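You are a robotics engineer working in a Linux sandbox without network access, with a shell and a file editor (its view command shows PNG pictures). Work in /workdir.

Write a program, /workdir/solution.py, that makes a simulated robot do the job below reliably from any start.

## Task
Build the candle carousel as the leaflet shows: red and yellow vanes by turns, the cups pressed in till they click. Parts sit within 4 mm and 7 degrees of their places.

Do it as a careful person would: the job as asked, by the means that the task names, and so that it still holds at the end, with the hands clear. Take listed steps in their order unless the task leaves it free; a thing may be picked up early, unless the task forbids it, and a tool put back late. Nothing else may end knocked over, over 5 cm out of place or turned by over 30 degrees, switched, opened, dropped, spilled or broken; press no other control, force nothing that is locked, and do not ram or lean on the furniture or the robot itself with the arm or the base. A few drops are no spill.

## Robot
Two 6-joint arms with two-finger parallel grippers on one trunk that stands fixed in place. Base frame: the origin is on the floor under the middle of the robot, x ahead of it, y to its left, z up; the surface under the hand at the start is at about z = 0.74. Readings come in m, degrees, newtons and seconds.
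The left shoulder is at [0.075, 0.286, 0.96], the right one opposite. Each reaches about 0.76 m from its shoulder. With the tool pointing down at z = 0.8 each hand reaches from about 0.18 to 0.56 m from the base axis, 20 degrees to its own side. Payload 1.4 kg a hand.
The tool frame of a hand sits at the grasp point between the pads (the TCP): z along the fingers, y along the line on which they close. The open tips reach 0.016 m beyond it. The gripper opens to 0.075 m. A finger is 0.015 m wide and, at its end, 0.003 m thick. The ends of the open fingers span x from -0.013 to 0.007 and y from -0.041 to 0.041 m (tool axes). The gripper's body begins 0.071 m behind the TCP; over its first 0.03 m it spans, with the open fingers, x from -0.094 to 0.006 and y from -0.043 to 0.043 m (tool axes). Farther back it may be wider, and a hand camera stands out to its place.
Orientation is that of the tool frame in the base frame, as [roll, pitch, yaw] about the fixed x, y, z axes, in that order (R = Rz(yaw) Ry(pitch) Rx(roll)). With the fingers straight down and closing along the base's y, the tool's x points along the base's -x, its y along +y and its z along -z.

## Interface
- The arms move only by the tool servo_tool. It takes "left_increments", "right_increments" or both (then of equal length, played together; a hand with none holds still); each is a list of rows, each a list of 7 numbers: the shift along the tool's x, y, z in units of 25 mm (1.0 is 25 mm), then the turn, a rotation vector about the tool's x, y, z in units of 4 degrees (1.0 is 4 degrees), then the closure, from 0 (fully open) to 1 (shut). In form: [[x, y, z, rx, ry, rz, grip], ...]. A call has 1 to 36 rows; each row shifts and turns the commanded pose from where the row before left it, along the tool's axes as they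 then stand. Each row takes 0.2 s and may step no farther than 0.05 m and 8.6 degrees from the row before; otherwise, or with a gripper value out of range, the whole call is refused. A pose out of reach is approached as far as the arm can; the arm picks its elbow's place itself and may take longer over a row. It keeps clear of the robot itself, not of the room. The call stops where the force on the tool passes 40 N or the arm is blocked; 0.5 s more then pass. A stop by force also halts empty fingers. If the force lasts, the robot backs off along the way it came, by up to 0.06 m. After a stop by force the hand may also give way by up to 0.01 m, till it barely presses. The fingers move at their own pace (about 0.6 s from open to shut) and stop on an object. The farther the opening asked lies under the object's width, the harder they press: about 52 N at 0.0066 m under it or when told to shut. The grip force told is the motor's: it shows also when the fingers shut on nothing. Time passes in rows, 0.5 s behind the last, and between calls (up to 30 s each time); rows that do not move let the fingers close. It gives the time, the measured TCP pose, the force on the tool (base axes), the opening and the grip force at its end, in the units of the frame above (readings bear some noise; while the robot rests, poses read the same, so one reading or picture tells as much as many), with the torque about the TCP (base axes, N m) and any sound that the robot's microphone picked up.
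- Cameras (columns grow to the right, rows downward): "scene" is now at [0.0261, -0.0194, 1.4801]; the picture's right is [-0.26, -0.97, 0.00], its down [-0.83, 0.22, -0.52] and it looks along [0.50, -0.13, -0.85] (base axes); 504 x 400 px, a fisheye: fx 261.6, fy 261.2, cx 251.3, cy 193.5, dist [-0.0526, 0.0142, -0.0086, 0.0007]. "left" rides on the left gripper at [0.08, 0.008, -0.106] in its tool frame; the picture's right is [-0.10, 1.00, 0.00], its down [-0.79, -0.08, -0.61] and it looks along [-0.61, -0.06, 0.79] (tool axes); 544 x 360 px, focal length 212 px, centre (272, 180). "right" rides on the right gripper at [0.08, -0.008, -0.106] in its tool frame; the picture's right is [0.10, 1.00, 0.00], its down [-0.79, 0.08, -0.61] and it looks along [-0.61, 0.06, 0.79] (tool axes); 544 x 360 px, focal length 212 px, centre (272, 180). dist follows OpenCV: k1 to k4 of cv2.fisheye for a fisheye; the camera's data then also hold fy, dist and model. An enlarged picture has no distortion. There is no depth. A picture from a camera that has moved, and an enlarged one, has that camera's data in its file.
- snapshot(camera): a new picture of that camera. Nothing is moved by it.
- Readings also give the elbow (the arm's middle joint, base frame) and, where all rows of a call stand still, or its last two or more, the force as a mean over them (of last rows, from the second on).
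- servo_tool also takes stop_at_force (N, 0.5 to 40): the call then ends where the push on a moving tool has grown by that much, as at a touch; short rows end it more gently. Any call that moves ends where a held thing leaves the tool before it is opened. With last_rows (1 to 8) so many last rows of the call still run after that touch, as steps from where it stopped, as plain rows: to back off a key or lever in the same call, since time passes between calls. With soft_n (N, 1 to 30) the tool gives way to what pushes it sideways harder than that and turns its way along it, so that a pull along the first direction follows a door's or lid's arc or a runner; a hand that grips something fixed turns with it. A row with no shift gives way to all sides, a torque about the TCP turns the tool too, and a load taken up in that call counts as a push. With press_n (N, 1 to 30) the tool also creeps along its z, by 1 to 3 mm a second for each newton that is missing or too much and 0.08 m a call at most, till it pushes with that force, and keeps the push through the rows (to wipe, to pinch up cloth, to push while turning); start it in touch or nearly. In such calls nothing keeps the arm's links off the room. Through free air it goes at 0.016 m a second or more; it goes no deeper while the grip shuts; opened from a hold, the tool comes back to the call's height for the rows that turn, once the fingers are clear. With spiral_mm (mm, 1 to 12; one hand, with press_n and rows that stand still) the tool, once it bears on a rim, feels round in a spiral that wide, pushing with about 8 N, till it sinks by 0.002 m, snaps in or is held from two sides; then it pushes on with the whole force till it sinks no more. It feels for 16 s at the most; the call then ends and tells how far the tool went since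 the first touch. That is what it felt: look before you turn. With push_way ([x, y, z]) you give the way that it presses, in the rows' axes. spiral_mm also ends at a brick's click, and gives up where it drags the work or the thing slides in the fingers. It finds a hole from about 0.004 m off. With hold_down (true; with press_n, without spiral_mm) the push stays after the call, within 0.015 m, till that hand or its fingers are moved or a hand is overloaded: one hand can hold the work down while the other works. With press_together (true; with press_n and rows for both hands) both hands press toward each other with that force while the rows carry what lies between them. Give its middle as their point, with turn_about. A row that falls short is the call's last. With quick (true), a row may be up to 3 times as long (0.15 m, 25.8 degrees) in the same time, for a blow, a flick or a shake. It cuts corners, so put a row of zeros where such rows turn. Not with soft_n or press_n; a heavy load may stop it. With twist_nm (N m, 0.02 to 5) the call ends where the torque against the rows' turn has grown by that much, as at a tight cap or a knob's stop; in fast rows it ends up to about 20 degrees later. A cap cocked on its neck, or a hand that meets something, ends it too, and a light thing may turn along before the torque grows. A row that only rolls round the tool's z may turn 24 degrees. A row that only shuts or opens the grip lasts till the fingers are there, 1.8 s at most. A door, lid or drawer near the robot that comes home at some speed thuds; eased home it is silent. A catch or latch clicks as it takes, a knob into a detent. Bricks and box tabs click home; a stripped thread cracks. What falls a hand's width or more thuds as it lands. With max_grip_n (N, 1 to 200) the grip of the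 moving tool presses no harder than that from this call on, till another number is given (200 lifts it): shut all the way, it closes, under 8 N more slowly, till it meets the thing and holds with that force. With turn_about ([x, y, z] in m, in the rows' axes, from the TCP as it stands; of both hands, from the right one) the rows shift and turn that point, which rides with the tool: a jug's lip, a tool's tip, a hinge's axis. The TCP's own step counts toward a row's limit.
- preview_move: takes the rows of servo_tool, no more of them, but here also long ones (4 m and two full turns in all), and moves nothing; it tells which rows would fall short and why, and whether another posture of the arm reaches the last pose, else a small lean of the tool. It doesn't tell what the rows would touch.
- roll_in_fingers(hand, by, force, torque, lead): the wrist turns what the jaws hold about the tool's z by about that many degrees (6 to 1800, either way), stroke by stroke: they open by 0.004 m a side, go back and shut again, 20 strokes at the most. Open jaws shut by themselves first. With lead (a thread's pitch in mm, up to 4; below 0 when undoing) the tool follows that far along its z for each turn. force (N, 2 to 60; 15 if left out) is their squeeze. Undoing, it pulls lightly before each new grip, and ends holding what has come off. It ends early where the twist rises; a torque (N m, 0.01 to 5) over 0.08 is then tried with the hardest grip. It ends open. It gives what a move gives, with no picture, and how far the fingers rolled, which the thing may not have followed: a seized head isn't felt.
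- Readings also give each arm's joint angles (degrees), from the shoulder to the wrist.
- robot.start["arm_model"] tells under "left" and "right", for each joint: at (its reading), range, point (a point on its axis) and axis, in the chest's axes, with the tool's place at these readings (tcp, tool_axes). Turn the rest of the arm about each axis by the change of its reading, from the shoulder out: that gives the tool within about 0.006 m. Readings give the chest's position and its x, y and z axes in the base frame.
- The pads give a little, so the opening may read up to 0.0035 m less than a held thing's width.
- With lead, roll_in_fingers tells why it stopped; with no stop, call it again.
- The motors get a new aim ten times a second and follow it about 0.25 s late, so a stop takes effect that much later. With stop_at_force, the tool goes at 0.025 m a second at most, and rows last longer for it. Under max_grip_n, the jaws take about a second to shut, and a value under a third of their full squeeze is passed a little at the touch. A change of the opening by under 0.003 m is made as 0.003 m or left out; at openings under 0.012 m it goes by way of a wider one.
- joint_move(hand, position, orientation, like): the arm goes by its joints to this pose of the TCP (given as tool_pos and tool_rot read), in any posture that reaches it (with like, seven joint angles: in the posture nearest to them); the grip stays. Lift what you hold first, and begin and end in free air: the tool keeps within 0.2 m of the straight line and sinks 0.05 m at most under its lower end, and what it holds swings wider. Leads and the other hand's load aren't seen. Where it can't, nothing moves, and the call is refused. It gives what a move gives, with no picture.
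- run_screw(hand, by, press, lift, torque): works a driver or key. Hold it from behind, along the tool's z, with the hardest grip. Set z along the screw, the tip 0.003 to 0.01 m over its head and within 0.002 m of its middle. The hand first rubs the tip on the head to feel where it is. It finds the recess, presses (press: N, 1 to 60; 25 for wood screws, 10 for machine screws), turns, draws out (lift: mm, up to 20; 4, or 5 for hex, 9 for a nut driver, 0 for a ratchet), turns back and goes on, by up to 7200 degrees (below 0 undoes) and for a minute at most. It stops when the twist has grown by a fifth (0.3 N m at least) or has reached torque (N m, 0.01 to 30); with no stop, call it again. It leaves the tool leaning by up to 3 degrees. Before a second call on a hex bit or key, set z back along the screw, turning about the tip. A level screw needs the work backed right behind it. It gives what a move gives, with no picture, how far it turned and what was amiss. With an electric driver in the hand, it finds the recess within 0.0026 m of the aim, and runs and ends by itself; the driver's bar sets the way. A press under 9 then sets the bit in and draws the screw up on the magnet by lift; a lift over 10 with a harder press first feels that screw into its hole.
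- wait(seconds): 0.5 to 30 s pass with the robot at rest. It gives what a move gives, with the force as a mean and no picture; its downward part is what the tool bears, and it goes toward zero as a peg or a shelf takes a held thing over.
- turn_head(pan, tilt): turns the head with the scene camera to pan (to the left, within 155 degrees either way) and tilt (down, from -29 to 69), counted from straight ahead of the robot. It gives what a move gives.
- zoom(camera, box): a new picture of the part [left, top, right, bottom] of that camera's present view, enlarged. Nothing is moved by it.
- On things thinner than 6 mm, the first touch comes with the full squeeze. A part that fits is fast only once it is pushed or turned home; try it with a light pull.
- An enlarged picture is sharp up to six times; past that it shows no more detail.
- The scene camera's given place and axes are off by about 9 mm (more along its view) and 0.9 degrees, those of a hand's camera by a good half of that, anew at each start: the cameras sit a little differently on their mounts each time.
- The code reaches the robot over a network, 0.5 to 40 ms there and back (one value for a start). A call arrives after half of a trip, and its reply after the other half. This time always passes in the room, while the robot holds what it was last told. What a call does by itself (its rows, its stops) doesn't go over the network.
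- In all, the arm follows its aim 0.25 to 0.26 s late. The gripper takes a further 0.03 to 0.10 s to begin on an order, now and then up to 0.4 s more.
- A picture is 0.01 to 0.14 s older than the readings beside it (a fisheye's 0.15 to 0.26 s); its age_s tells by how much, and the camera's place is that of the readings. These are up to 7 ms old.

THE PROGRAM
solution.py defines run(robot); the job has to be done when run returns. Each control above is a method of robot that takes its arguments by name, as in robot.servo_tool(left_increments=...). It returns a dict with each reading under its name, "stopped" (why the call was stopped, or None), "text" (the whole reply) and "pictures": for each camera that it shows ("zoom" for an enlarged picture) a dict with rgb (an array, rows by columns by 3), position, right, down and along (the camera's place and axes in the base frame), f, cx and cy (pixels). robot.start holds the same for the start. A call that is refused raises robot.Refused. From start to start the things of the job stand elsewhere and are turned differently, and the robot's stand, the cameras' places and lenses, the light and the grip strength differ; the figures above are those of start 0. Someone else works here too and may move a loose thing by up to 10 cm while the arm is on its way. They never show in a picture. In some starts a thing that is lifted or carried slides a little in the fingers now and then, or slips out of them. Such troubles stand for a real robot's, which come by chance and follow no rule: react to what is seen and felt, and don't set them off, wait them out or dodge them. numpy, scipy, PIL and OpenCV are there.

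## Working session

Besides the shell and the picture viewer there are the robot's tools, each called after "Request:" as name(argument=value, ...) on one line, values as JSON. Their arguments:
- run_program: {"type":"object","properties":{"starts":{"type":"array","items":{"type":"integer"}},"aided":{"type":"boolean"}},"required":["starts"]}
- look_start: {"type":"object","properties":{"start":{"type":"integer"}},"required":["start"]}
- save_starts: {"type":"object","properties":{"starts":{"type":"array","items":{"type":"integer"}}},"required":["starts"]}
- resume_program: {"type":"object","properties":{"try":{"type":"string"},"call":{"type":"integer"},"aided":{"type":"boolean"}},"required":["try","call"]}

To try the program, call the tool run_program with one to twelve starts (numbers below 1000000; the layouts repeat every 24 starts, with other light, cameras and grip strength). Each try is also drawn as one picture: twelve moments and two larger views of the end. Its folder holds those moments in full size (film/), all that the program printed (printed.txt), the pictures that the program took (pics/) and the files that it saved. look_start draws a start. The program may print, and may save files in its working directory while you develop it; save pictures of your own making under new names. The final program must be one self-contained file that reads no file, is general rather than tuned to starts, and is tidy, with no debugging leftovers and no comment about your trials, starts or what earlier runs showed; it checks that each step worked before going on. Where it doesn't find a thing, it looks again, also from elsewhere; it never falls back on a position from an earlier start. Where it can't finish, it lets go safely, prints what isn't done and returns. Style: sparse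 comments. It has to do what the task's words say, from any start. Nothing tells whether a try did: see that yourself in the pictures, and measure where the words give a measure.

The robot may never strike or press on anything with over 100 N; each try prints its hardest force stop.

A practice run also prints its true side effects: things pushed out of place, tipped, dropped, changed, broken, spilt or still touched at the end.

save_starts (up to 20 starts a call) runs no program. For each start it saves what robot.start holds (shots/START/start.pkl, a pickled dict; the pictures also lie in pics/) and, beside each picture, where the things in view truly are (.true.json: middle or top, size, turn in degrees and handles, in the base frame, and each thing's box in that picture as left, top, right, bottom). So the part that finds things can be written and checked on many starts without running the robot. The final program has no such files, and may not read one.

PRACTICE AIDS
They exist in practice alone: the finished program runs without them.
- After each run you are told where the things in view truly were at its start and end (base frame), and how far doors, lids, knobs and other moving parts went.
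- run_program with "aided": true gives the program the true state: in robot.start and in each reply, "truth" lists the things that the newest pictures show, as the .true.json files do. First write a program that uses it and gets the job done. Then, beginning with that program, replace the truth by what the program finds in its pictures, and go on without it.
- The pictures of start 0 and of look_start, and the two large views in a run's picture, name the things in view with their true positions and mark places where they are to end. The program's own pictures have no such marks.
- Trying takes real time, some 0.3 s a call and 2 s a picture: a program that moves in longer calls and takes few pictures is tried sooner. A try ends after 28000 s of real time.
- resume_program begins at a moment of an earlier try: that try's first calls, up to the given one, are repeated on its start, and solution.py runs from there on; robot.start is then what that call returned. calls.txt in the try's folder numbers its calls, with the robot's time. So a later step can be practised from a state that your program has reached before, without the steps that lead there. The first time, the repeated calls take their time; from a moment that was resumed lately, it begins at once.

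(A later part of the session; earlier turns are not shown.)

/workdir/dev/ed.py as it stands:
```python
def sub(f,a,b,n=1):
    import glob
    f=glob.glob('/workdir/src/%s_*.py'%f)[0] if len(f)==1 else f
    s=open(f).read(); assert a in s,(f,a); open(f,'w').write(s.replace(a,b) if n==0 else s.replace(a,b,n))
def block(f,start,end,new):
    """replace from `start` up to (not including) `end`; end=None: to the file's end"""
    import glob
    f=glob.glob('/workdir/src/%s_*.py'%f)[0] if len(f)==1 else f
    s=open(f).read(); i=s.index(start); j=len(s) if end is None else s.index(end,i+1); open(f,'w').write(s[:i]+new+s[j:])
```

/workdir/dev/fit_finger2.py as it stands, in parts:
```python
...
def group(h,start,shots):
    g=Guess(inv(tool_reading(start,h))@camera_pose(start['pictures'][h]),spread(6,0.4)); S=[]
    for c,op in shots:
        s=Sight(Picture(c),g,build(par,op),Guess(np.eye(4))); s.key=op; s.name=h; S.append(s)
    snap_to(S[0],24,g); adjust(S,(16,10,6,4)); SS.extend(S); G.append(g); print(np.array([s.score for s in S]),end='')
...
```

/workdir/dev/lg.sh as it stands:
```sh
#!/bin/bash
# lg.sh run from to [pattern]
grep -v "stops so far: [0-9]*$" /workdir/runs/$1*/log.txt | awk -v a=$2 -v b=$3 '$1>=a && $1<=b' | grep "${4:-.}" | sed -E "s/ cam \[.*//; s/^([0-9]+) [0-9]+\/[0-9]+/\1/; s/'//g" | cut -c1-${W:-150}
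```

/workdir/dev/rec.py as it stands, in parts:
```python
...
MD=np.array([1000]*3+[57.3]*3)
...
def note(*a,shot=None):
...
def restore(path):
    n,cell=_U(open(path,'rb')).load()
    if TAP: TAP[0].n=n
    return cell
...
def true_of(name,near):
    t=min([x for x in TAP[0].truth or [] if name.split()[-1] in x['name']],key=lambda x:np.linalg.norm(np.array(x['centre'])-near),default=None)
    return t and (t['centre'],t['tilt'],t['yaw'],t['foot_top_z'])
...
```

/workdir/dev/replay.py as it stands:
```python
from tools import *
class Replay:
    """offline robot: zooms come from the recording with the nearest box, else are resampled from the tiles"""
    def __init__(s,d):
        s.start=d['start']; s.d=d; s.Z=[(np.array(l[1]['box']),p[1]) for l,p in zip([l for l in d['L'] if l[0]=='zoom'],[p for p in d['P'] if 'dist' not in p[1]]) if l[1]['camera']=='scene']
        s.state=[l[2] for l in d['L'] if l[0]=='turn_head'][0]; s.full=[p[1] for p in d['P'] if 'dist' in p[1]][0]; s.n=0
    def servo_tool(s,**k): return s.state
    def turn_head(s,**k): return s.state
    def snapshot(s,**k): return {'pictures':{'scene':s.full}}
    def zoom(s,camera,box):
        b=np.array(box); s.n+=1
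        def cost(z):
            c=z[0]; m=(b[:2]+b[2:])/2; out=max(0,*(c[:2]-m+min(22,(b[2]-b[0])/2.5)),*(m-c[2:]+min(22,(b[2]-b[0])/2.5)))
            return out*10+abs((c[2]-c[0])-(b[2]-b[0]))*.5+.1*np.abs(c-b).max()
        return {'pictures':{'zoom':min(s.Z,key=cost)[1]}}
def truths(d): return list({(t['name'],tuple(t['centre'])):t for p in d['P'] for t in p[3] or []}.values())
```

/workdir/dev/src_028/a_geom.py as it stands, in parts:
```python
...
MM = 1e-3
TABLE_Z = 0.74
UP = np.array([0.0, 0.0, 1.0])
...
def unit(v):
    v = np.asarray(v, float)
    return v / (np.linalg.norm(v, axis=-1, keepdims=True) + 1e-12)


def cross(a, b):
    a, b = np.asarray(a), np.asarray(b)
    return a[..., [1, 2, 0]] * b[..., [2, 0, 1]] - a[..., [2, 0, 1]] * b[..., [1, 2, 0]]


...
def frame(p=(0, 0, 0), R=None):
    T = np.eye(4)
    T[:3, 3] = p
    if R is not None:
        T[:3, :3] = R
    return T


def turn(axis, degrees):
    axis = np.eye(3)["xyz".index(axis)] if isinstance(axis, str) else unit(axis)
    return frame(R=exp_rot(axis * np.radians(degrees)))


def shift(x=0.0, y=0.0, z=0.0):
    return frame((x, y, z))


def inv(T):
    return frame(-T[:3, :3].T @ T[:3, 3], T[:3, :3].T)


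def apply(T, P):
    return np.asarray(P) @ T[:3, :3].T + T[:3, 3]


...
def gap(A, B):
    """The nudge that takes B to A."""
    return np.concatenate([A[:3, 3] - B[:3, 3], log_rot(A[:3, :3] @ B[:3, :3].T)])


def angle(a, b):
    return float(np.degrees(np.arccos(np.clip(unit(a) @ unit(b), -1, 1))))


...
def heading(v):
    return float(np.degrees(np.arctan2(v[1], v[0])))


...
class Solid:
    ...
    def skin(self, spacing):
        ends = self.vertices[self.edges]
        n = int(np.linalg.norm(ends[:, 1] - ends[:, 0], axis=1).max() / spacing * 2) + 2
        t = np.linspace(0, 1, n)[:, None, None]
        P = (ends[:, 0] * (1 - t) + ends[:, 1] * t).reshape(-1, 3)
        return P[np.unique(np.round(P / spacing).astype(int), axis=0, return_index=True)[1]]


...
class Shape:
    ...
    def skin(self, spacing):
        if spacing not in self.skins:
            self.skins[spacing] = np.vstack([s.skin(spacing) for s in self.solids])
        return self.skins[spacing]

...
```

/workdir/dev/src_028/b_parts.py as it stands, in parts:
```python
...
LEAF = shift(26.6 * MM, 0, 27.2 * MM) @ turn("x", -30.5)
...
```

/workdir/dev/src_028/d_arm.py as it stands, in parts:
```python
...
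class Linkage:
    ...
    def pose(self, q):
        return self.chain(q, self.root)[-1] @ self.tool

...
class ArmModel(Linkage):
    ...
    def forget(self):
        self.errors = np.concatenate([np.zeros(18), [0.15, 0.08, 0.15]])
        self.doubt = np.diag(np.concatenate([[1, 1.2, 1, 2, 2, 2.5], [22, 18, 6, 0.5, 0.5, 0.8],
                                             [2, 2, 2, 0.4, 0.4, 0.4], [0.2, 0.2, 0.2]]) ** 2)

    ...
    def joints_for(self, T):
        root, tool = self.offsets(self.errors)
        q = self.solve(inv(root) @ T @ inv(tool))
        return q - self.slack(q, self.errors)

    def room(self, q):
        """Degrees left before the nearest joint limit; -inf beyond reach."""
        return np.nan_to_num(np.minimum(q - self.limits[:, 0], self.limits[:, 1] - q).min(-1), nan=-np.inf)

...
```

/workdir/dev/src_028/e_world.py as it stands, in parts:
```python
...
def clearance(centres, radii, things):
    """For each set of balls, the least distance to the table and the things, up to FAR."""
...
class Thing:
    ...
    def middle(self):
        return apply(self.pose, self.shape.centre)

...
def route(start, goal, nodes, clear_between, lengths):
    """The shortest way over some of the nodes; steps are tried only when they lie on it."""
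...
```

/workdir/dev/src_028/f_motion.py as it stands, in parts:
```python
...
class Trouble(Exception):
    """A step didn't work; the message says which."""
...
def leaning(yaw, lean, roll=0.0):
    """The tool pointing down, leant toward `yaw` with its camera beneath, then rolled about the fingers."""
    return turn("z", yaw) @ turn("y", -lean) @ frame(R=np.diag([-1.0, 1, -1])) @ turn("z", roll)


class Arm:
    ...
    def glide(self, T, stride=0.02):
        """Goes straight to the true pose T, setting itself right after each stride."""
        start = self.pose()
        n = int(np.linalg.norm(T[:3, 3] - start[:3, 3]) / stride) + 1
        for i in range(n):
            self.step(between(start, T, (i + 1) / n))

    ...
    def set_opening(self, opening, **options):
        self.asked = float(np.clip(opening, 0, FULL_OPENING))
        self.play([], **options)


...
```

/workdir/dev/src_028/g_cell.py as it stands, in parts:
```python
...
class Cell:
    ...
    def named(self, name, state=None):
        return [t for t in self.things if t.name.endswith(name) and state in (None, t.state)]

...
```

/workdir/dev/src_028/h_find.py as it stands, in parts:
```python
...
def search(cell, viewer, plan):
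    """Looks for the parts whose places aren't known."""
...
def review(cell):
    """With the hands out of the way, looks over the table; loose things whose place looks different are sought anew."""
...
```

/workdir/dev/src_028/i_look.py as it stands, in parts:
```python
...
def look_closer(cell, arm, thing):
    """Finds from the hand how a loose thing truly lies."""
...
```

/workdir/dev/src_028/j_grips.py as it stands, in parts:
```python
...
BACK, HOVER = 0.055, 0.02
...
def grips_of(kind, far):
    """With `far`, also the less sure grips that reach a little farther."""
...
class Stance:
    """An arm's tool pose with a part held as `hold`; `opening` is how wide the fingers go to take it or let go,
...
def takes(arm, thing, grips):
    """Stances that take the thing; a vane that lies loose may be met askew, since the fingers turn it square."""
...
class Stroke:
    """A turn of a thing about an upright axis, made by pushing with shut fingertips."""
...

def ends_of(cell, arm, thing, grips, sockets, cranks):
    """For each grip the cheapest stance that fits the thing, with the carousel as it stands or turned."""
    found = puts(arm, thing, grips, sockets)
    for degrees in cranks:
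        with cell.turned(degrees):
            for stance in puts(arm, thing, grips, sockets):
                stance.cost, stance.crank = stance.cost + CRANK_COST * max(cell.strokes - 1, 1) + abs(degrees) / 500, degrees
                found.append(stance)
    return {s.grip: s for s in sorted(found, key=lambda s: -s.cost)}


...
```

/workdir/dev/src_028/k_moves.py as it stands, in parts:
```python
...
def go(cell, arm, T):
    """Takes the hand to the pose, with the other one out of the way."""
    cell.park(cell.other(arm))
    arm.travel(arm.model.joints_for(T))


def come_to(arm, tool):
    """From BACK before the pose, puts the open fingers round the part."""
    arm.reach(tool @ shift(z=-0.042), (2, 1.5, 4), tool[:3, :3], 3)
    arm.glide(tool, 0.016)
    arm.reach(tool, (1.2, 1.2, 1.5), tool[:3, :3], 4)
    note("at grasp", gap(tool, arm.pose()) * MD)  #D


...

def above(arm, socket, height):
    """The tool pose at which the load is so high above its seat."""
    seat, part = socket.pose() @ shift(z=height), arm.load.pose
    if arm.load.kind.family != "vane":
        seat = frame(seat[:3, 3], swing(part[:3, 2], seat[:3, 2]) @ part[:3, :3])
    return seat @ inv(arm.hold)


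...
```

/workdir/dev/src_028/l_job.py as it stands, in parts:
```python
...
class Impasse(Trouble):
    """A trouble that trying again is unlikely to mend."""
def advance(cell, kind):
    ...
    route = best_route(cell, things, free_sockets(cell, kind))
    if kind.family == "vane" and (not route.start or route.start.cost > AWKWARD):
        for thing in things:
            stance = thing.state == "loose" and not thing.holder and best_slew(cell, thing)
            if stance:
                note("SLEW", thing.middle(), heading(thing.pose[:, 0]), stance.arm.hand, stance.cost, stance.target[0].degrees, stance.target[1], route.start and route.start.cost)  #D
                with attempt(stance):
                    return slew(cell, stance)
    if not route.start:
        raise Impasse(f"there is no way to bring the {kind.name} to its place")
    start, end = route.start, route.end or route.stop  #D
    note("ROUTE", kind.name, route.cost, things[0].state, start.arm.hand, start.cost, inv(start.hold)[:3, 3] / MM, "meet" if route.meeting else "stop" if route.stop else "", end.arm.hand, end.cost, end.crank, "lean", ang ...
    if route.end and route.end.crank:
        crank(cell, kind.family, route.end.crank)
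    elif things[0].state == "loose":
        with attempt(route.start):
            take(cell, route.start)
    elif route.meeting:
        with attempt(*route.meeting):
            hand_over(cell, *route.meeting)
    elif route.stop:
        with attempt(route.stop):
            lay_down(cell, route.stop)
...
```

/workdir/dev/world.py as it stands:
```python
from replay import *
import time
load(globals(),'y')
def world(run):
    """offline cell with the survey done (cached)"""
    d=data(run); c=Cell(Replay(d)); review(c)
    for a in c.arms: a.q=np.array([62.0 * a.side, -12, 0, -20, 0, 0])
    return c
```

Request:
run_program(starts=[20,21,22,23])

```text
start 20: the program ran to its end; ended at 1633 s after 1000 calls; force stops 0; side effects: none; picture: runs/028_start20/film.png
truly, at the start (base frame, m): carousel base middle [0.46, -0.035, 0.789], turned -99.0 degrees; carousel turntable middle [0.279, -0.488, 0.836], turned -82.0 degrees; peg pumpkin middle [0.317, -0.358, 0.765], turned -138.0 degrees; slim candle middle [0.416, 0.369, 0.787], turned -89.0 degrees; peg pumpkin middle [0.244, -0.327, 0.765], turned -36.0 degrees; slim candle middle [0.417, 0.294, 0.787], turned -89.0 degrees; peg pumpkin middle [0.485, -0.51, 0.765], turned 132.0 degrees; slim candle middle [0.419, 0.219, 0.787], turned -89.0 degrees; fan hub middle [0.267, -0.169, 0.764], turned -76.0 degrees; red leaf vane middle [0.522, 0.371, 0.767], turned 1.0 degrees; yellow leaf vane middle [0.525, 0.221, 0.767], turned 2.0 degrees; red leaf vane middle [0.524, 0.296, 0.767], turned 2.0 degrees; yellow leaf vane middle [0.505, -0.255, 0.766], turned 0.0 degrees; red leaf vane middle [0.505, -0.33, 0.766], turned 0.0 degrees; yellow leaf vane middle [0.632, -0.394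, 0.747], turned -155.0 degrees; candle cup middle [0.272, 0.393, 0.757], turned -114.0 degrees
truly, at the end (base frame, m): carousel base middle [0.46, -0.035, 0.789], turned -99.0 degrees; carousel turntable middle [0.461, -0.035, 0.862], turned 75.0 degrees; peg pumpkin middle [0.421, -0.024, 0.793], turned -66.0 degrees; slim candle middle [0.521, 0.04, 0.808], turned -60.0 degrees; peg pumpkin middle [0.49, -0.006, 0.793], turned -63.0 degrees; slim candle middle [0.366, -0.02, 0.808], turned -128.0 degrees; peg pumpkin middle [0.471, -0.075, 0.793], turned -168.0 degrees; slim candle middle [0.495, -0.125, 0.808], turned -180.0 degrees; fan hub middle [0.46, -0.035, 0.965], turned -93.0 degrees; red leaf vane middle [0.456, -0.109, 0.963], turned -93.0 degrees; yellow leaf vane middle [0.522, -0.075, 0.963], turned -33.0 degrees; red leaf vane middle [0.398, 0.005, 0.963], turned 147.0 degrees; yellow leaf vane middle [0.394, -0.069, 0.963], turned -153.0 degrees; red leaf vane middle [0.526, -0.001, 0.963], turned 27.0 degrees; yellow leaf vane middle [0.464, 0.039, 0.963], turned 87.0 degrees; candle cup middle [0.365, -0.021, 0.766], turned -159.0 degrees
{'turntable': 1, 'pumpkin': 3, 'cup': 3, 'candle': 3, 'hub': 1, 'red vane': 3, 'yellow vane': 3} cpu 245

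start 21: the program ran to its end; ended at 1810 s after 1092 calls; force stops 0; side effects: none; picture: runs/028_start21/film.png
truly, at the start (base frame, m): carousel base middle [0.537, 0.012, 0.789], turned -79.0 degrees; carousel turntable middle [0.362, -0.489, 0.836], turned -63.0 degrees; peg pumpkin middle [0.428, -0.336, 0.754], turned -102.0 degrees; slim candle middle [0.452, 0.355, 0.787], turned -90.0 degrees; peg pumpkin middle [0.364, -0.373, 0.755], turned 126.0 degrees; slim candle middle [0.452, 0.28, 0.787], turned -90.0 degrees; peg pumpkin middle [0.501, -0.481, 0.765], turned -47.0 degrees; slim candle middle [0.452, 0.205, 0.787], turned -90.0 degrees; fan hub middle [0.328, -0.158, 0.764], turned -80.0 degrees; red leaf vane middle [0.627, 0.438, 0.748], turned -20.0 degrees; yellow leaf vane middle [0.558, 0.205, 0.767], turned 0.0 degrees; red leaf vane middle [0.558, 0.28, 0.767], turned 0.0 degrees; yellow leaf vane middle [0.625, -0.231, 0.766], turned -3.0 degrees; red leaf vane middle [0.621, -0.306, 0.766], turned -3.0 degrees; yellow leaf vane middle [0.617, -0.381, 0.766], turned -3.0 degrees; candle cup middle [0.492, 0.491, 0.757], turned -98.0 degrees
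truly, at the end (base frame, m): carousel base middle [0.537, 0.012, 0.789], turned -79.0 degrees; carousel turntable middle [0.537, 0.012, 0.862], turned 39.0 degrees; peg pumpkin middle [0.511, 0.044, 0.793], turned 64.0 degrees; slim candle middle [0.599, -0.06, 0.808], turned -49.0 degrees; peg pumpkin middle [0.522, -0.026, 0.793], turned -30.0 degrees; slim candle middle [0.442, -0.006, 0.808], turned 141.0 degrees; slim candle middle [0.568, 0.103, 0.808], turned -172.0 degrees; fan hub middle [0.537, 0.012, 0.965], turned 174.0 degrees; red leaf vane middle [0.493, -0.048, 0.963], turned -126.0 degrees; yellow leaf vane middle [0.566, -0.055, 0.963], turned -66.0 degrees; red leaf vane middle [0.506, 0.08, 0.963], turned 114.0 degrees; yellow leaf vane middle [0.463, 0.02, 0.963], turned 174.0 degrees; red leaf vane middle [0.61, 0.005, 0.963], turned -6.0 degrees; yellow leaf vane middle [0.58, 0.072, 0.963], turned 54.0 degrees; candle cup middle [0.442, -0.006, 0.766], turned -138.0 degrees; candle cup middle [0.568, 0.103, 0.766], turned -57.0 degrees
the right hand doesn't reach that far
{'turntable': 1, 'pumpkin': 3, 'cup': 3, 'candle': 3, 'hub': 1, 'red vane': 3, 'yellow vane': 3} cpu 278

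start 22: the program ran to its end; ended at 1824 s after 1082 calls; force stops 0; side effects: none; picture: runs/028_start22/film.png
truly, at the start (base frame, m): carousel base middle [0.466, 0.042, 0.789], turned 23.0 degrees; carousel turntable middle [0.497, -0.455, 0.836], turned -34.0 degrees; peg pumpkin middle [0.426, -0.185, 0.765], turned 169.0 degrees; slim candle middle [0.454, 0.405, 0.787], turned -88.0 degrees; peg pumpkin middle [0.669, -0.114, 0.765], turned -122.0 degrees; slim candle middle [0.457, 0.33, 0.787], turned -88.0 degrees; peg pumpkin middle [0.35, -0.335, 0.765], turned 88.0 degrees; slim candle middle [0.46, 0.255, 0.787], turned -88.0 degrees; fan hub middle [0.348, -0.208, 0.764], turned 134.0 degrees; red leaf vane middle [0.522, 0.516, 0.747], turned 145.0 degrees; yellow leaf vane middle [0.566, 0.259, 0.767], turned 3.0 degrees; red leaf vane middle [0.563, 0.334, 0.767], turned 3.0 degrees; yellow leaf vane middle [0.619, -0.175, 0.766], turned 0.0 degrees; red leaf vane middle [0.687, -0.262, 0.748], turned 8.0 degrees; yellow leaf vane middle [0.757, -0.36, 0.747], turned -6.0 degrees; candle cup middle [0.384, 0.539, 0.757], turned 8.0 degrees
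truly, at the end (base frame, m): carousel base middle [0.466, 0.042, 0.789], turned 23.0 degrees; carousel turntable middle [0.466, 0.042, 0.862], turned -146.0 degrees; peg pumpkin middle [0.49, 0.009, 0.793], turned -65.0 degrees; slim candle middle [0.524, 0.119, 0.808], turned -68.0 degrees; peg pumpkin middle [0.485, 0.079, 0.793], turned 95.0 degrees; slim candle middle [0.37, 0.054, 0.808], turned -126.0 degrees; peg pumpkin middle [0.426, 0.039, 0.793], turned -174.0 degrees; slim candle middle [0.504, -0.046, 0.808], turned -28.0 degrees; fan hub middle [0.467, 0.042, 0.965], turned 174.0 degrees; red leaf vane middle [0.51, 0.101, 0.963], turned 54.0 degrees; yellow leaf vane middle [0.54, 0.034, 0.963], turned -6.0 degrees; red leaf vane middle [0.496, -0.026, 0.963], turned -66.0 degrees; yellow leaf vane middle [0.423, -0.018, 0.963], turned -126.0 degrees; red leaf vane middle [0.393, 0.05, 0.963], turned 174.0 degrees; yellow leaf vane middle [0.437, 0.109, 0.963], turned 114.0 degrees; candle cup middle [0.371, 0.054, 0.766], turned -159.0 degrees
{'turntable': 1, 'pumpkin': 3, 'cup': 3, 'candle': 3, 'hub': 1, 'red vane': 3, 'yellow vane': 3} cpu 322

start 23: the program ran to its end; ended at 1541 s after 969 calls; force stops 0; side effects: none; picture: runs/028_start23/film.png
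truly, at the start (base frame, m): carousel base middle [0.485, 0.042, 0.789], turned -113.0 degrees; carousel turntable middle [0.32, -0.293, 0.836], turned 85.0 degrees; peg pumpkin middle [0.427, -0.14, 0.754], turned -51.0 degrees; slim candle middle [0.402, 0.405, 0.787], turned -90.0 degrees; peg pumpkin middle [0.745, -0.22, 0.765], turned 172.0 degrees; slim candle middle [0.402, 0.33, 0.787], turned -90.0 degrees; peg pumpkin middle [0.344, -0.441, 0.765], turned -124.0 degrees; slim candle middle [0.402, 0.255, 0.787], turned -90.0 degrees; fan hub middle [0.366, -0.171, 0.764], turned 17.0 degrees; red leaf vane middle [0.456, 0.534, 0.747], turned 54.0 degrees; yellow leaf vane middle [0.508, 0.255, 0.767], turned 0.0 degrees; red leaf vane middle [0.508, 0.33, 0.767], turned 0.0 degrees; yellow leaf vane middle [0.582, -0.19, 0.766], turned -1.0 degrees; red leaf vane middle [0.581, -0.264, 0.766], turned -1.0 degrees; yellow leaf vane middle [0.577, -0.374, 0.748], turned 87.0 degrees; candle cup middle [0.349, 0.498, 0.757], turned -165.0 degrees
truly, at the end (base frame, m): carousel base middle [0.485, 0.042, 0.789], turned -113.0 degrees; carousel turntable middle [0.484, 0.042, 0.862], turned 108.0 degrees; peg pumpkin middle [0.494, 0.082, 0.793], turned 86.0 degrees; slim candle middle [0.562, 0.099, 0.808], turned -90.0 degrees; peg pumpkin middle [0.514, 0.014, 0.793], turned -136.0 degrees; slim candle middle [0.496, -0.054, 0.808], turned -155.0 degrees; peg pumpkin middle [0.445, 0.03, 0.793], turned 15.0 degrees; slim candle middle [0.397, 0.08, 0.808], turned 147.0 degrees; fan hub middle [0.484, 0.042, 0.965], turned -43.0 degrees; red leaf vane middle [0.501, 0.114, 0.963], turned 77.0 degrees; yellow leaf vane middle [0.555, 0.064, 0.963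], turned 17.0 degrees; red leaf vane middle [0.539, -0.009, 0.963], turned -43.0 degrees; yellow leaf vane middle [0.468, -0.03, 0.963], turned -103.0 degrees; red leaf vane middle [0.414, 0.02, 0.963], turned -163.0 degrees; yellow leaf vane middle [0.43, 0.092, 0.963], turned 137.0 degrees; candle cup middle [0.397, 0.08, 0.766], turned 142.0 degrees
{'turntable': 1, 'pumpkin': 3, 'cup': 3, 'candle': 3, 'hub': 1, 'red vane': 3, 'yellow vane': 3} cpu 225
```

```bash
cd /workdir; for s in 20 21 22 23; do echo "== $s"; W=150 dev/lg.sh 028_start$s 0 99999 'TROUBLE\|TEXT\|changed\|board moved\|gone\|SLEW\|doubtful\|flat' | grep -v "heard: snap" | awk 'NR>3' | cut -c1-110 | head -24; done; cat runs/028*/log.txt | grep " bears " | sed 's/.* //; s/]//' | sort -n | tr '\n' ' ' | cut -c1-200; echo; cat runs/028*/log.txt | grep " drawn " | awk '{print $5}' | sort | uniq -c
```

```text
== 20
742 doubtful turntable 5
775 doubtful turntable 5
831 doubtful turntable 5
875 board moved 0.79 [1.5 -2.6 0.0 -0.0 -0.0 -0.2]
940 doubtful turntable 5
957 doubtful turntable 5
== 21
402 TROUBLE the right hand doesnt reach that far
797 doubtful turntable 5
885 doubtful turntable 5
1010 doubtful turntable 5
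1027 doubtful turntable 5
1092 doubtful hub 5
== 22
776 SLEW [0.52 0.53 0.75] 146.24 left 1.38 50.00 16.00 3.21
898 doubtful turntable 5
1031 doubtful turntable 5
== 23
647 board moved 0.76 [1.8 -2.8 0.0 -0.0 -0.0 2.1]
648 changed yellow vane
728 doubtful turntable 5
840 doubtful turntable 5
840 doubtful turntable 36
886 board moved 0.84 [-2.9 -0.2 0.0 0.0 -0.0 -0.3]
887 doubtful turntable 5
887 doubtful turntable 36
904 doubtful turntable 5
-1.8 -1.6 -1.6 -1.4 -1.4 -1.4 -1.3 -1.2 -1.1 -1.1 -1.1 -1.1 -1.0 -0.9 -0.9 -0.80 -0.80 -0.80 -0.80 -0.70 -0.70 -0.6 -0.60 -0.60 -0.60 -0.5 -0.50 -0.4 -0.3 -0.30 -0.20 

     71 1.50
      1 2.50
      3 3.50
```

View /workdir/runs/028_start21/film.png

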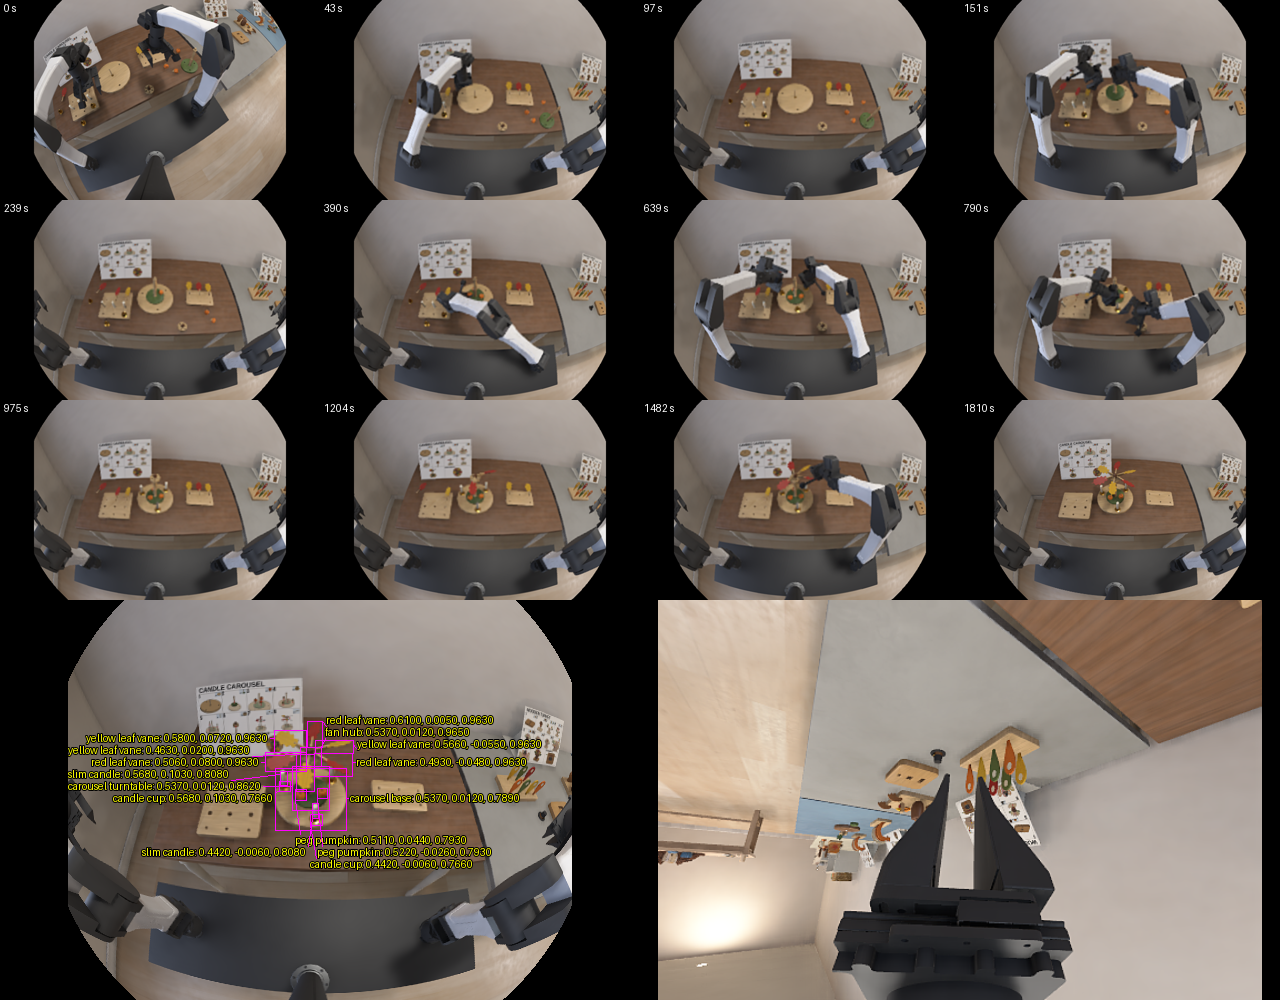

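```bash
cd /workdir; W=170 dev/lg.sh 028_start21 375 412 | grep -v "TEXT" | cut -c1-170; cat > dev/t_stat.py <<'E'
import sys,glob,re,numpy as np,collections
for d in sorted(f for a in sys.argv[1:] for f in glob.glob('/workdir/runs/%s*'%a)):
    L=[l.rstrip('\n').split(' ',2) for l in open(d+'/log.txt')]; n=collections.Counter(l[2].split()[0] for l in L if len(l)>2)
    obs=[]; again=[]; k=0; name=''
    for c,_,s in [l for l in L if len(l)>2]:
        if s.startswith('observe'):
            sc=[float(x) for x in re.findall(r'\] \[([-0-9. ]+)\]',s)[0].split()]
            if min(sc)<(.3 if len(sc)==1 else .4): obs.append('%s:%.2f'%(c,min(sc)))
        if s.startswith('closer') and float(re.search(r' (\d\.\d\d) \[',s).group(1))<.55: obs.append('%s:c%s'%(c,re.search(r' (\d\.\d\d) \[',s).group(1)))
        if s.startswith('ROUTE'): k=0; name=s.split()[1]
        if s.startswith('over'):
            k+=1
            if k in(4,6,8,10,12): again.append('%s:%s'%(c,name))
    meets=sum(' held ' in l[2] and ' meet ' in l[2] for l in L if len(l)>2); stops=sum(' held ' in l[2] and ' stop ' in l[2] for l in L if len(l)>2)
    print(d[14:],L[-1][1],'meet',meets,'stop',stops,{k:n[k] for k in('CRANK','SLEW','FETCH','rubbed','TROUBLE','gone') if n[k]},'low',obs,'again',again)
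E
python3 dev/t_stat.py 028
```

```text
376 rest 0.20 0.35 0.34 F [-0.7 -0.1 -3.1]
386 carousel [0.83 0.71 0.76 0.72 0.78 0.74 0.85] [0.53 0.02] [70.5, 129.4]
387 CHECKPOINT 387 
387 ROUTE cup 3.02 loose right 1.22 [-2.3 -3.9 35.8]  right 1.79 0 lean 30.35 30.00
389 closer cup 0.73 [-1.3 -1.4 1.8 -0.3 0.6 13.2]
399 at grasp [-0.7 0.6 -3.5 0.2 -0.2 -0.0]
400 closed cup 23.10 24.00 41.20
401 drawn 14.52 1.50 [-1.9 -1.7 -0.4]
402 drawn 21.69 1.50 [1.1 1.6 -1.8]
402 TROUBLE the right hand doesnt reach that far
404 observe [cup] [0.59] 0 0 [0.72 0.23] [188.0 42.0] [0.7 1.3 -1.9 0.3 -0.2 0.1]
409 carousel [0.82 0.70 0.77 0.73 0.78 0.72 0.87] [0.53 0.02] [70.5, 129.4]
410 CHECKPOINT 410 
410 ROUTE cup 1.58 held right 0.00 [-2.9 -5.0 37.7]  right 1.58 0 lean 29.90 29.62
028_start20 1632/2719 meet 1 stop 0 {'CRANK': 5, 'rubbed': 4} low [] again []
028_start21 1809/3032 meet 5 stop 0 {'CRANK': 5, 'rubbed': 4, 'TROUBLE': 1} low ['888:c0.51'] again []
028_start22 1824/2943 meet 2 stop 1 {'CRANK': 4, 'SLEW': 1, 'rubbed': 2} low [] again []
028_start23 1541/2532 meet 2 stop 0 {'CRANK': 3} low [] again []
```

```bash
cd /workdir/dev; cat > e_tmp.py <<'E'
from ed import *
sub('j','def ends_of(','''def best_fetch(cell, thing):
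    """For a vane too far off to take: a stance from which the lower finger sweeps in under the raised edge of its leaf,
    turning that toward the robot; its target is the tool's way there and the pull that brings the vane nearer. Or None."""
    leaf, pivot, opening = thing.pose @ LEAF, apply(thing.pose, [0.003, 0, 0.008]), 0.026
    raised = unit(leaf[:3, 1] * [1, 1, 0]) * np.sign(leaf[2, 1])
    under = (apply(leaf, [0.045, 0, 0]) + 0.006 * raised) * [1, 1, 0] + (TABLE_Z + 0.003) * UP
    arm = cell.arms[int(under[1] < 0)]
    home = unit((arm.model.root[:3, 3] - under) * [1, 1, 0])
    sense, side = np.sign(cross(raised, under - pivot)[2]), np.sign(cross(home, raised)[2])
    stroke = Stroke(thing, pivot, sense * max((sense * (heading(home) - heading(raised)) + 50) % 360 - 95, 0))
    for length, bearing, lean, aside in itertools.product((0.11, 0.07), (0, 30, -30), (67, 63, 59), (0.045, 0.06)):
        toes = [under + aside * raised] + [apply(stroke.turn(a), under) for a in np.linspace(0, stroke.degrees, 4)]
        hand = leaning(heading(-home), lean, 90 * side) @ shift(0, side * (opening / 2 + 0.0033), -0.016)
        tools = np.array([[frame(toe + short * home) @ hand for short in np.arange(0, 0.04, 0.003)] for toe in toes])
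        able = arm.model.room(arm.model.joints_for(tools)) > 4
        if able[:, -1].all() and able[-1, 3]:
            way, pull = tools[np.arange(len(toes)), able.argmax(1)], length * apply(turn("z", bearing), home)
            q = arm.model.joints_for(np.array([way[0] @ shift(z=-BACK), *way]))
            drawn = arm.model.joints_for(np.array([shift(*(share * pull + 0.012 * UP)) @ way[-1] for share in (0, 0.5, 1)]))
            load = thing.shape, inv(way[-1]) @ stroke.turn(stroke.degrees) @ thing.pose
            if min(*arm.clearance(q[:2], opening, mate=False), *arm.clearance(q[2:], opening, None, [thing], False),
                   *arm.clearance(drawn, opening, load, [thing], False)) > 0.002:
                return Stance(0.0, arm, way[0], None, 0.0, opening, target=(thing, way, pull))
    return None


def ends_of(''')
sub('k','def above(arm','''def fetch(cell, stance):
    """Pinches the edge of a far vane's leaf and draws it nearer over the table."""
    arm, thing = stance.arm, stance.target[0]
    arm.asked = stance.opening
    go(cell, arm, shift(z=0.01) @ stance.tool @ shift(z=-BACK))
    look_closer(cell, arm, thing)
    seen = best_fetch(cell, thing)
    if not seen or seen.arm is not arm or np.linalg.norm(gap(seen.tool, stance.tool) * [1, 1, 1, 0.1, 0.1, 0.1]) > 0.03:
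        return
    _, way, pull = seen.target
    level = shift(z=apply(thing.pose, thing.shape.skin(0.004))[:, 2].min() - TABLE_Z)
    cell.forget(thing)
    come_to(arm, level @ way[0])
    for tool in way[1:]:
        arm.glide(level @ tool, 0.012)
        note("swept", gap(level @ tool, arm.pose()) * MD, arm.force, true_of("yellow vane", arm.pose()[:3, 3]))  #D
    arm.set_opening(0, max_grip_n=25)
    note("pinched", arm.opening / MM)  #D
    caught = arm.opening > 0.0007
    if caught:
        arm.glide(shift(*pull) @ arm.pose())
    arm.set_opening(0.016)
    arm.glide(arm.pose() @ shift(z=-BACK))
    if not caught:
        raise Trouble(f"the fingers missed the {thing.name}")
    review(cell)


def above(arm''')
sub('l','''    if not route.start:
        raise Impasse(f"there is no way''','''    if not route.start:
        for thing in things:
            stance = kind.family == "vane" and thing.state == "loose" and thing.middle()[0] > 0.62 and best_fetch(cell, thing)
            if stance:
                note("FETCH", thing.middle(), heading(thing.pose[:, 0]), stance.target[2])  #D
                return fetch(cell, stance)
        raise Impasse(f"there is no way''')
E
python3 e_tmp.py; cat > /tmp/t.py <<'E'
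import sys; sys.path.insert(0,'/workdir/dev')
from world import *
c=restore('/workdir/runs/026_start19/ck0070.pkl'); c.strokes=0
t=max(c.named('yellow vane'),key=lambda t:t.middle()[0]); a=c.arms[1]
s=best_fetch(c,t); print(s and ((s.target[1][:,:3,3]*1e3).round(),angle(s.tool[:3,2],-UP),s.target[2]*1e3))
c.things=[x for x in c.things if x.state=='scenery' or x is t]
s=best_fetch(c,t); print(s and ((s.target[1][:,:3,3]*1e3).round(),angle(s.tool[:3,2],-UP),s.target[2]*1e3))
p=t.pose; m=t.middle()
for x in (.74,.76,.78,.80,.82):
    o=''
    for yaw in range(-180,180,20):
        t.pose=shift(x-m[0])@frame(m)@turn('z',yaw-heading(p[:,0]))@frame(-m)@p
        o+=' T' if takes(a,t,grips_of(t.kind,False)) else ' f' if best_fetch(c,t) else ' .'
    print(x,o)
E
OMP_NUM_THREADS=1 python3 /tmp/t.py
```

```text
None
(array([[ 794.0, -390.0,  764.0],
       [ 783.0, -355.0,  764.0],
       [ 772.0, -322.0,  764.0],
       [ 778.0, -288.0,  764.0],
       [ 800.0, -261.0,  764.0]]), 67.00000000004866, array([-109.7,    8.3,    0.0]))
0.74  f T T T T T T T T T T T T T T T T f
0.76  f f T T T T T T T T T T T T T T f f
0.78  f f T T T T T T T T T f f T T T f f
0.8  f f f T T T T T T T f f f f f f f f
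0.82  . . f . . T T T T T f . . f f f f f
```

```bash
cd /workdir && ls && ls dev src && wc -l src/*.py && cat dev/build.py && cat dev/x_main.py
```

```text
dev
pics
runs
shots
solution.py
src
start0
dev:
a_.py
basic.py
build.py
calib.py
campose.pkl
close.py
e1.py
e2.py
e_tmp.py
ed.py
fake.py
fit_base.py
fit_boards.py
fit_close.py
fit_finger.py
fit_finger2.py
fit_k.py
fit_kin.py
fit_lathes.py
fit_vane.py
fit_vane0.py
fit_vane2.py
hdr.py
kin.py
lg.sh
mont.py
picrobot.py
plot.py
rec.py
replay.py
show.py
skip.txt
src_023
src_026
src_028
stats.py
t_bad.py
t_block.py
t_col.py
t_dbg.py
t_fake.py
t_far.py
t_farv.py
t_find.py
t_fs.py
t_hub.py
t_lag.py
t_lag2.py
t_lag3.py
t_lift.py
t_list.py
t_look.py
t_map.py
t_obs.py
t_obs2.py
t_plan.py
t_reach.py
t_rest.py
t_review.py
t_route.py
t_seq.py
t_slew.py
t_slew2.py
t_stat.py
t_take.py
t_takes.py
t_tint.py
t_why.py
tools.py
vane_par.pkl
view_balls.py
view_hand.py
world.py
x_cal.py
x_close.py
x_drag.py
x_draw.py
x_main.py
x_one.py
x_prev.py
x_slew.py
x_step.py
x_survey.py

src:
a_geom.py
b_parts.py
c_fit.py
d_arm.py
e_world.py
f_motion.py
g_cell.py
h_find.py
i_look.py
j_grips.py
k_moves.py
l_job.py
   304 src/a_geom.py
   128 src/b_parts.py
   224 src/c_fit.py
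   131 src/d_arm.py
   162 src/e_world.py
   290 src/f_motion.py
   118 src/g_cell.py
   397 src/h_find.py
   236 src/i_look.py
   456 src/j_grips.py
   319 src/k_moves.py
   145 src/l_job.py
  2910 total
import sys,glob
s=''.join(open(f).read() for f in sorted(glob.glob('/workdir/src/*.py')))
for f in sys.argv[1:]: s+='\n\n'+open(f).read()
open('/workdir/solution.py','w').write(s); compile(s,'solution.py','exec'); print(s.count('\n'),'lines')
SKIP=()
def run(robot):
    global SKIP
    robot=Tap(robot); c=resumed(robot); t0=time.process_time()
    SKIP=open('/workdir/dev/skip.txt').read().split()
    try:
        try:
            if not c:
                c=Cell(robot); persist(get_ready,c)
            build(c)
        except Trouble as e: print('GAVE UP',e); note('TROUBLE final',e)
        finish(c)
        print({k:len(c.named(k,'set')) for k in KINDS},'cpu %d'%(time.process_time()-t0))
    finally: robot.save()
```

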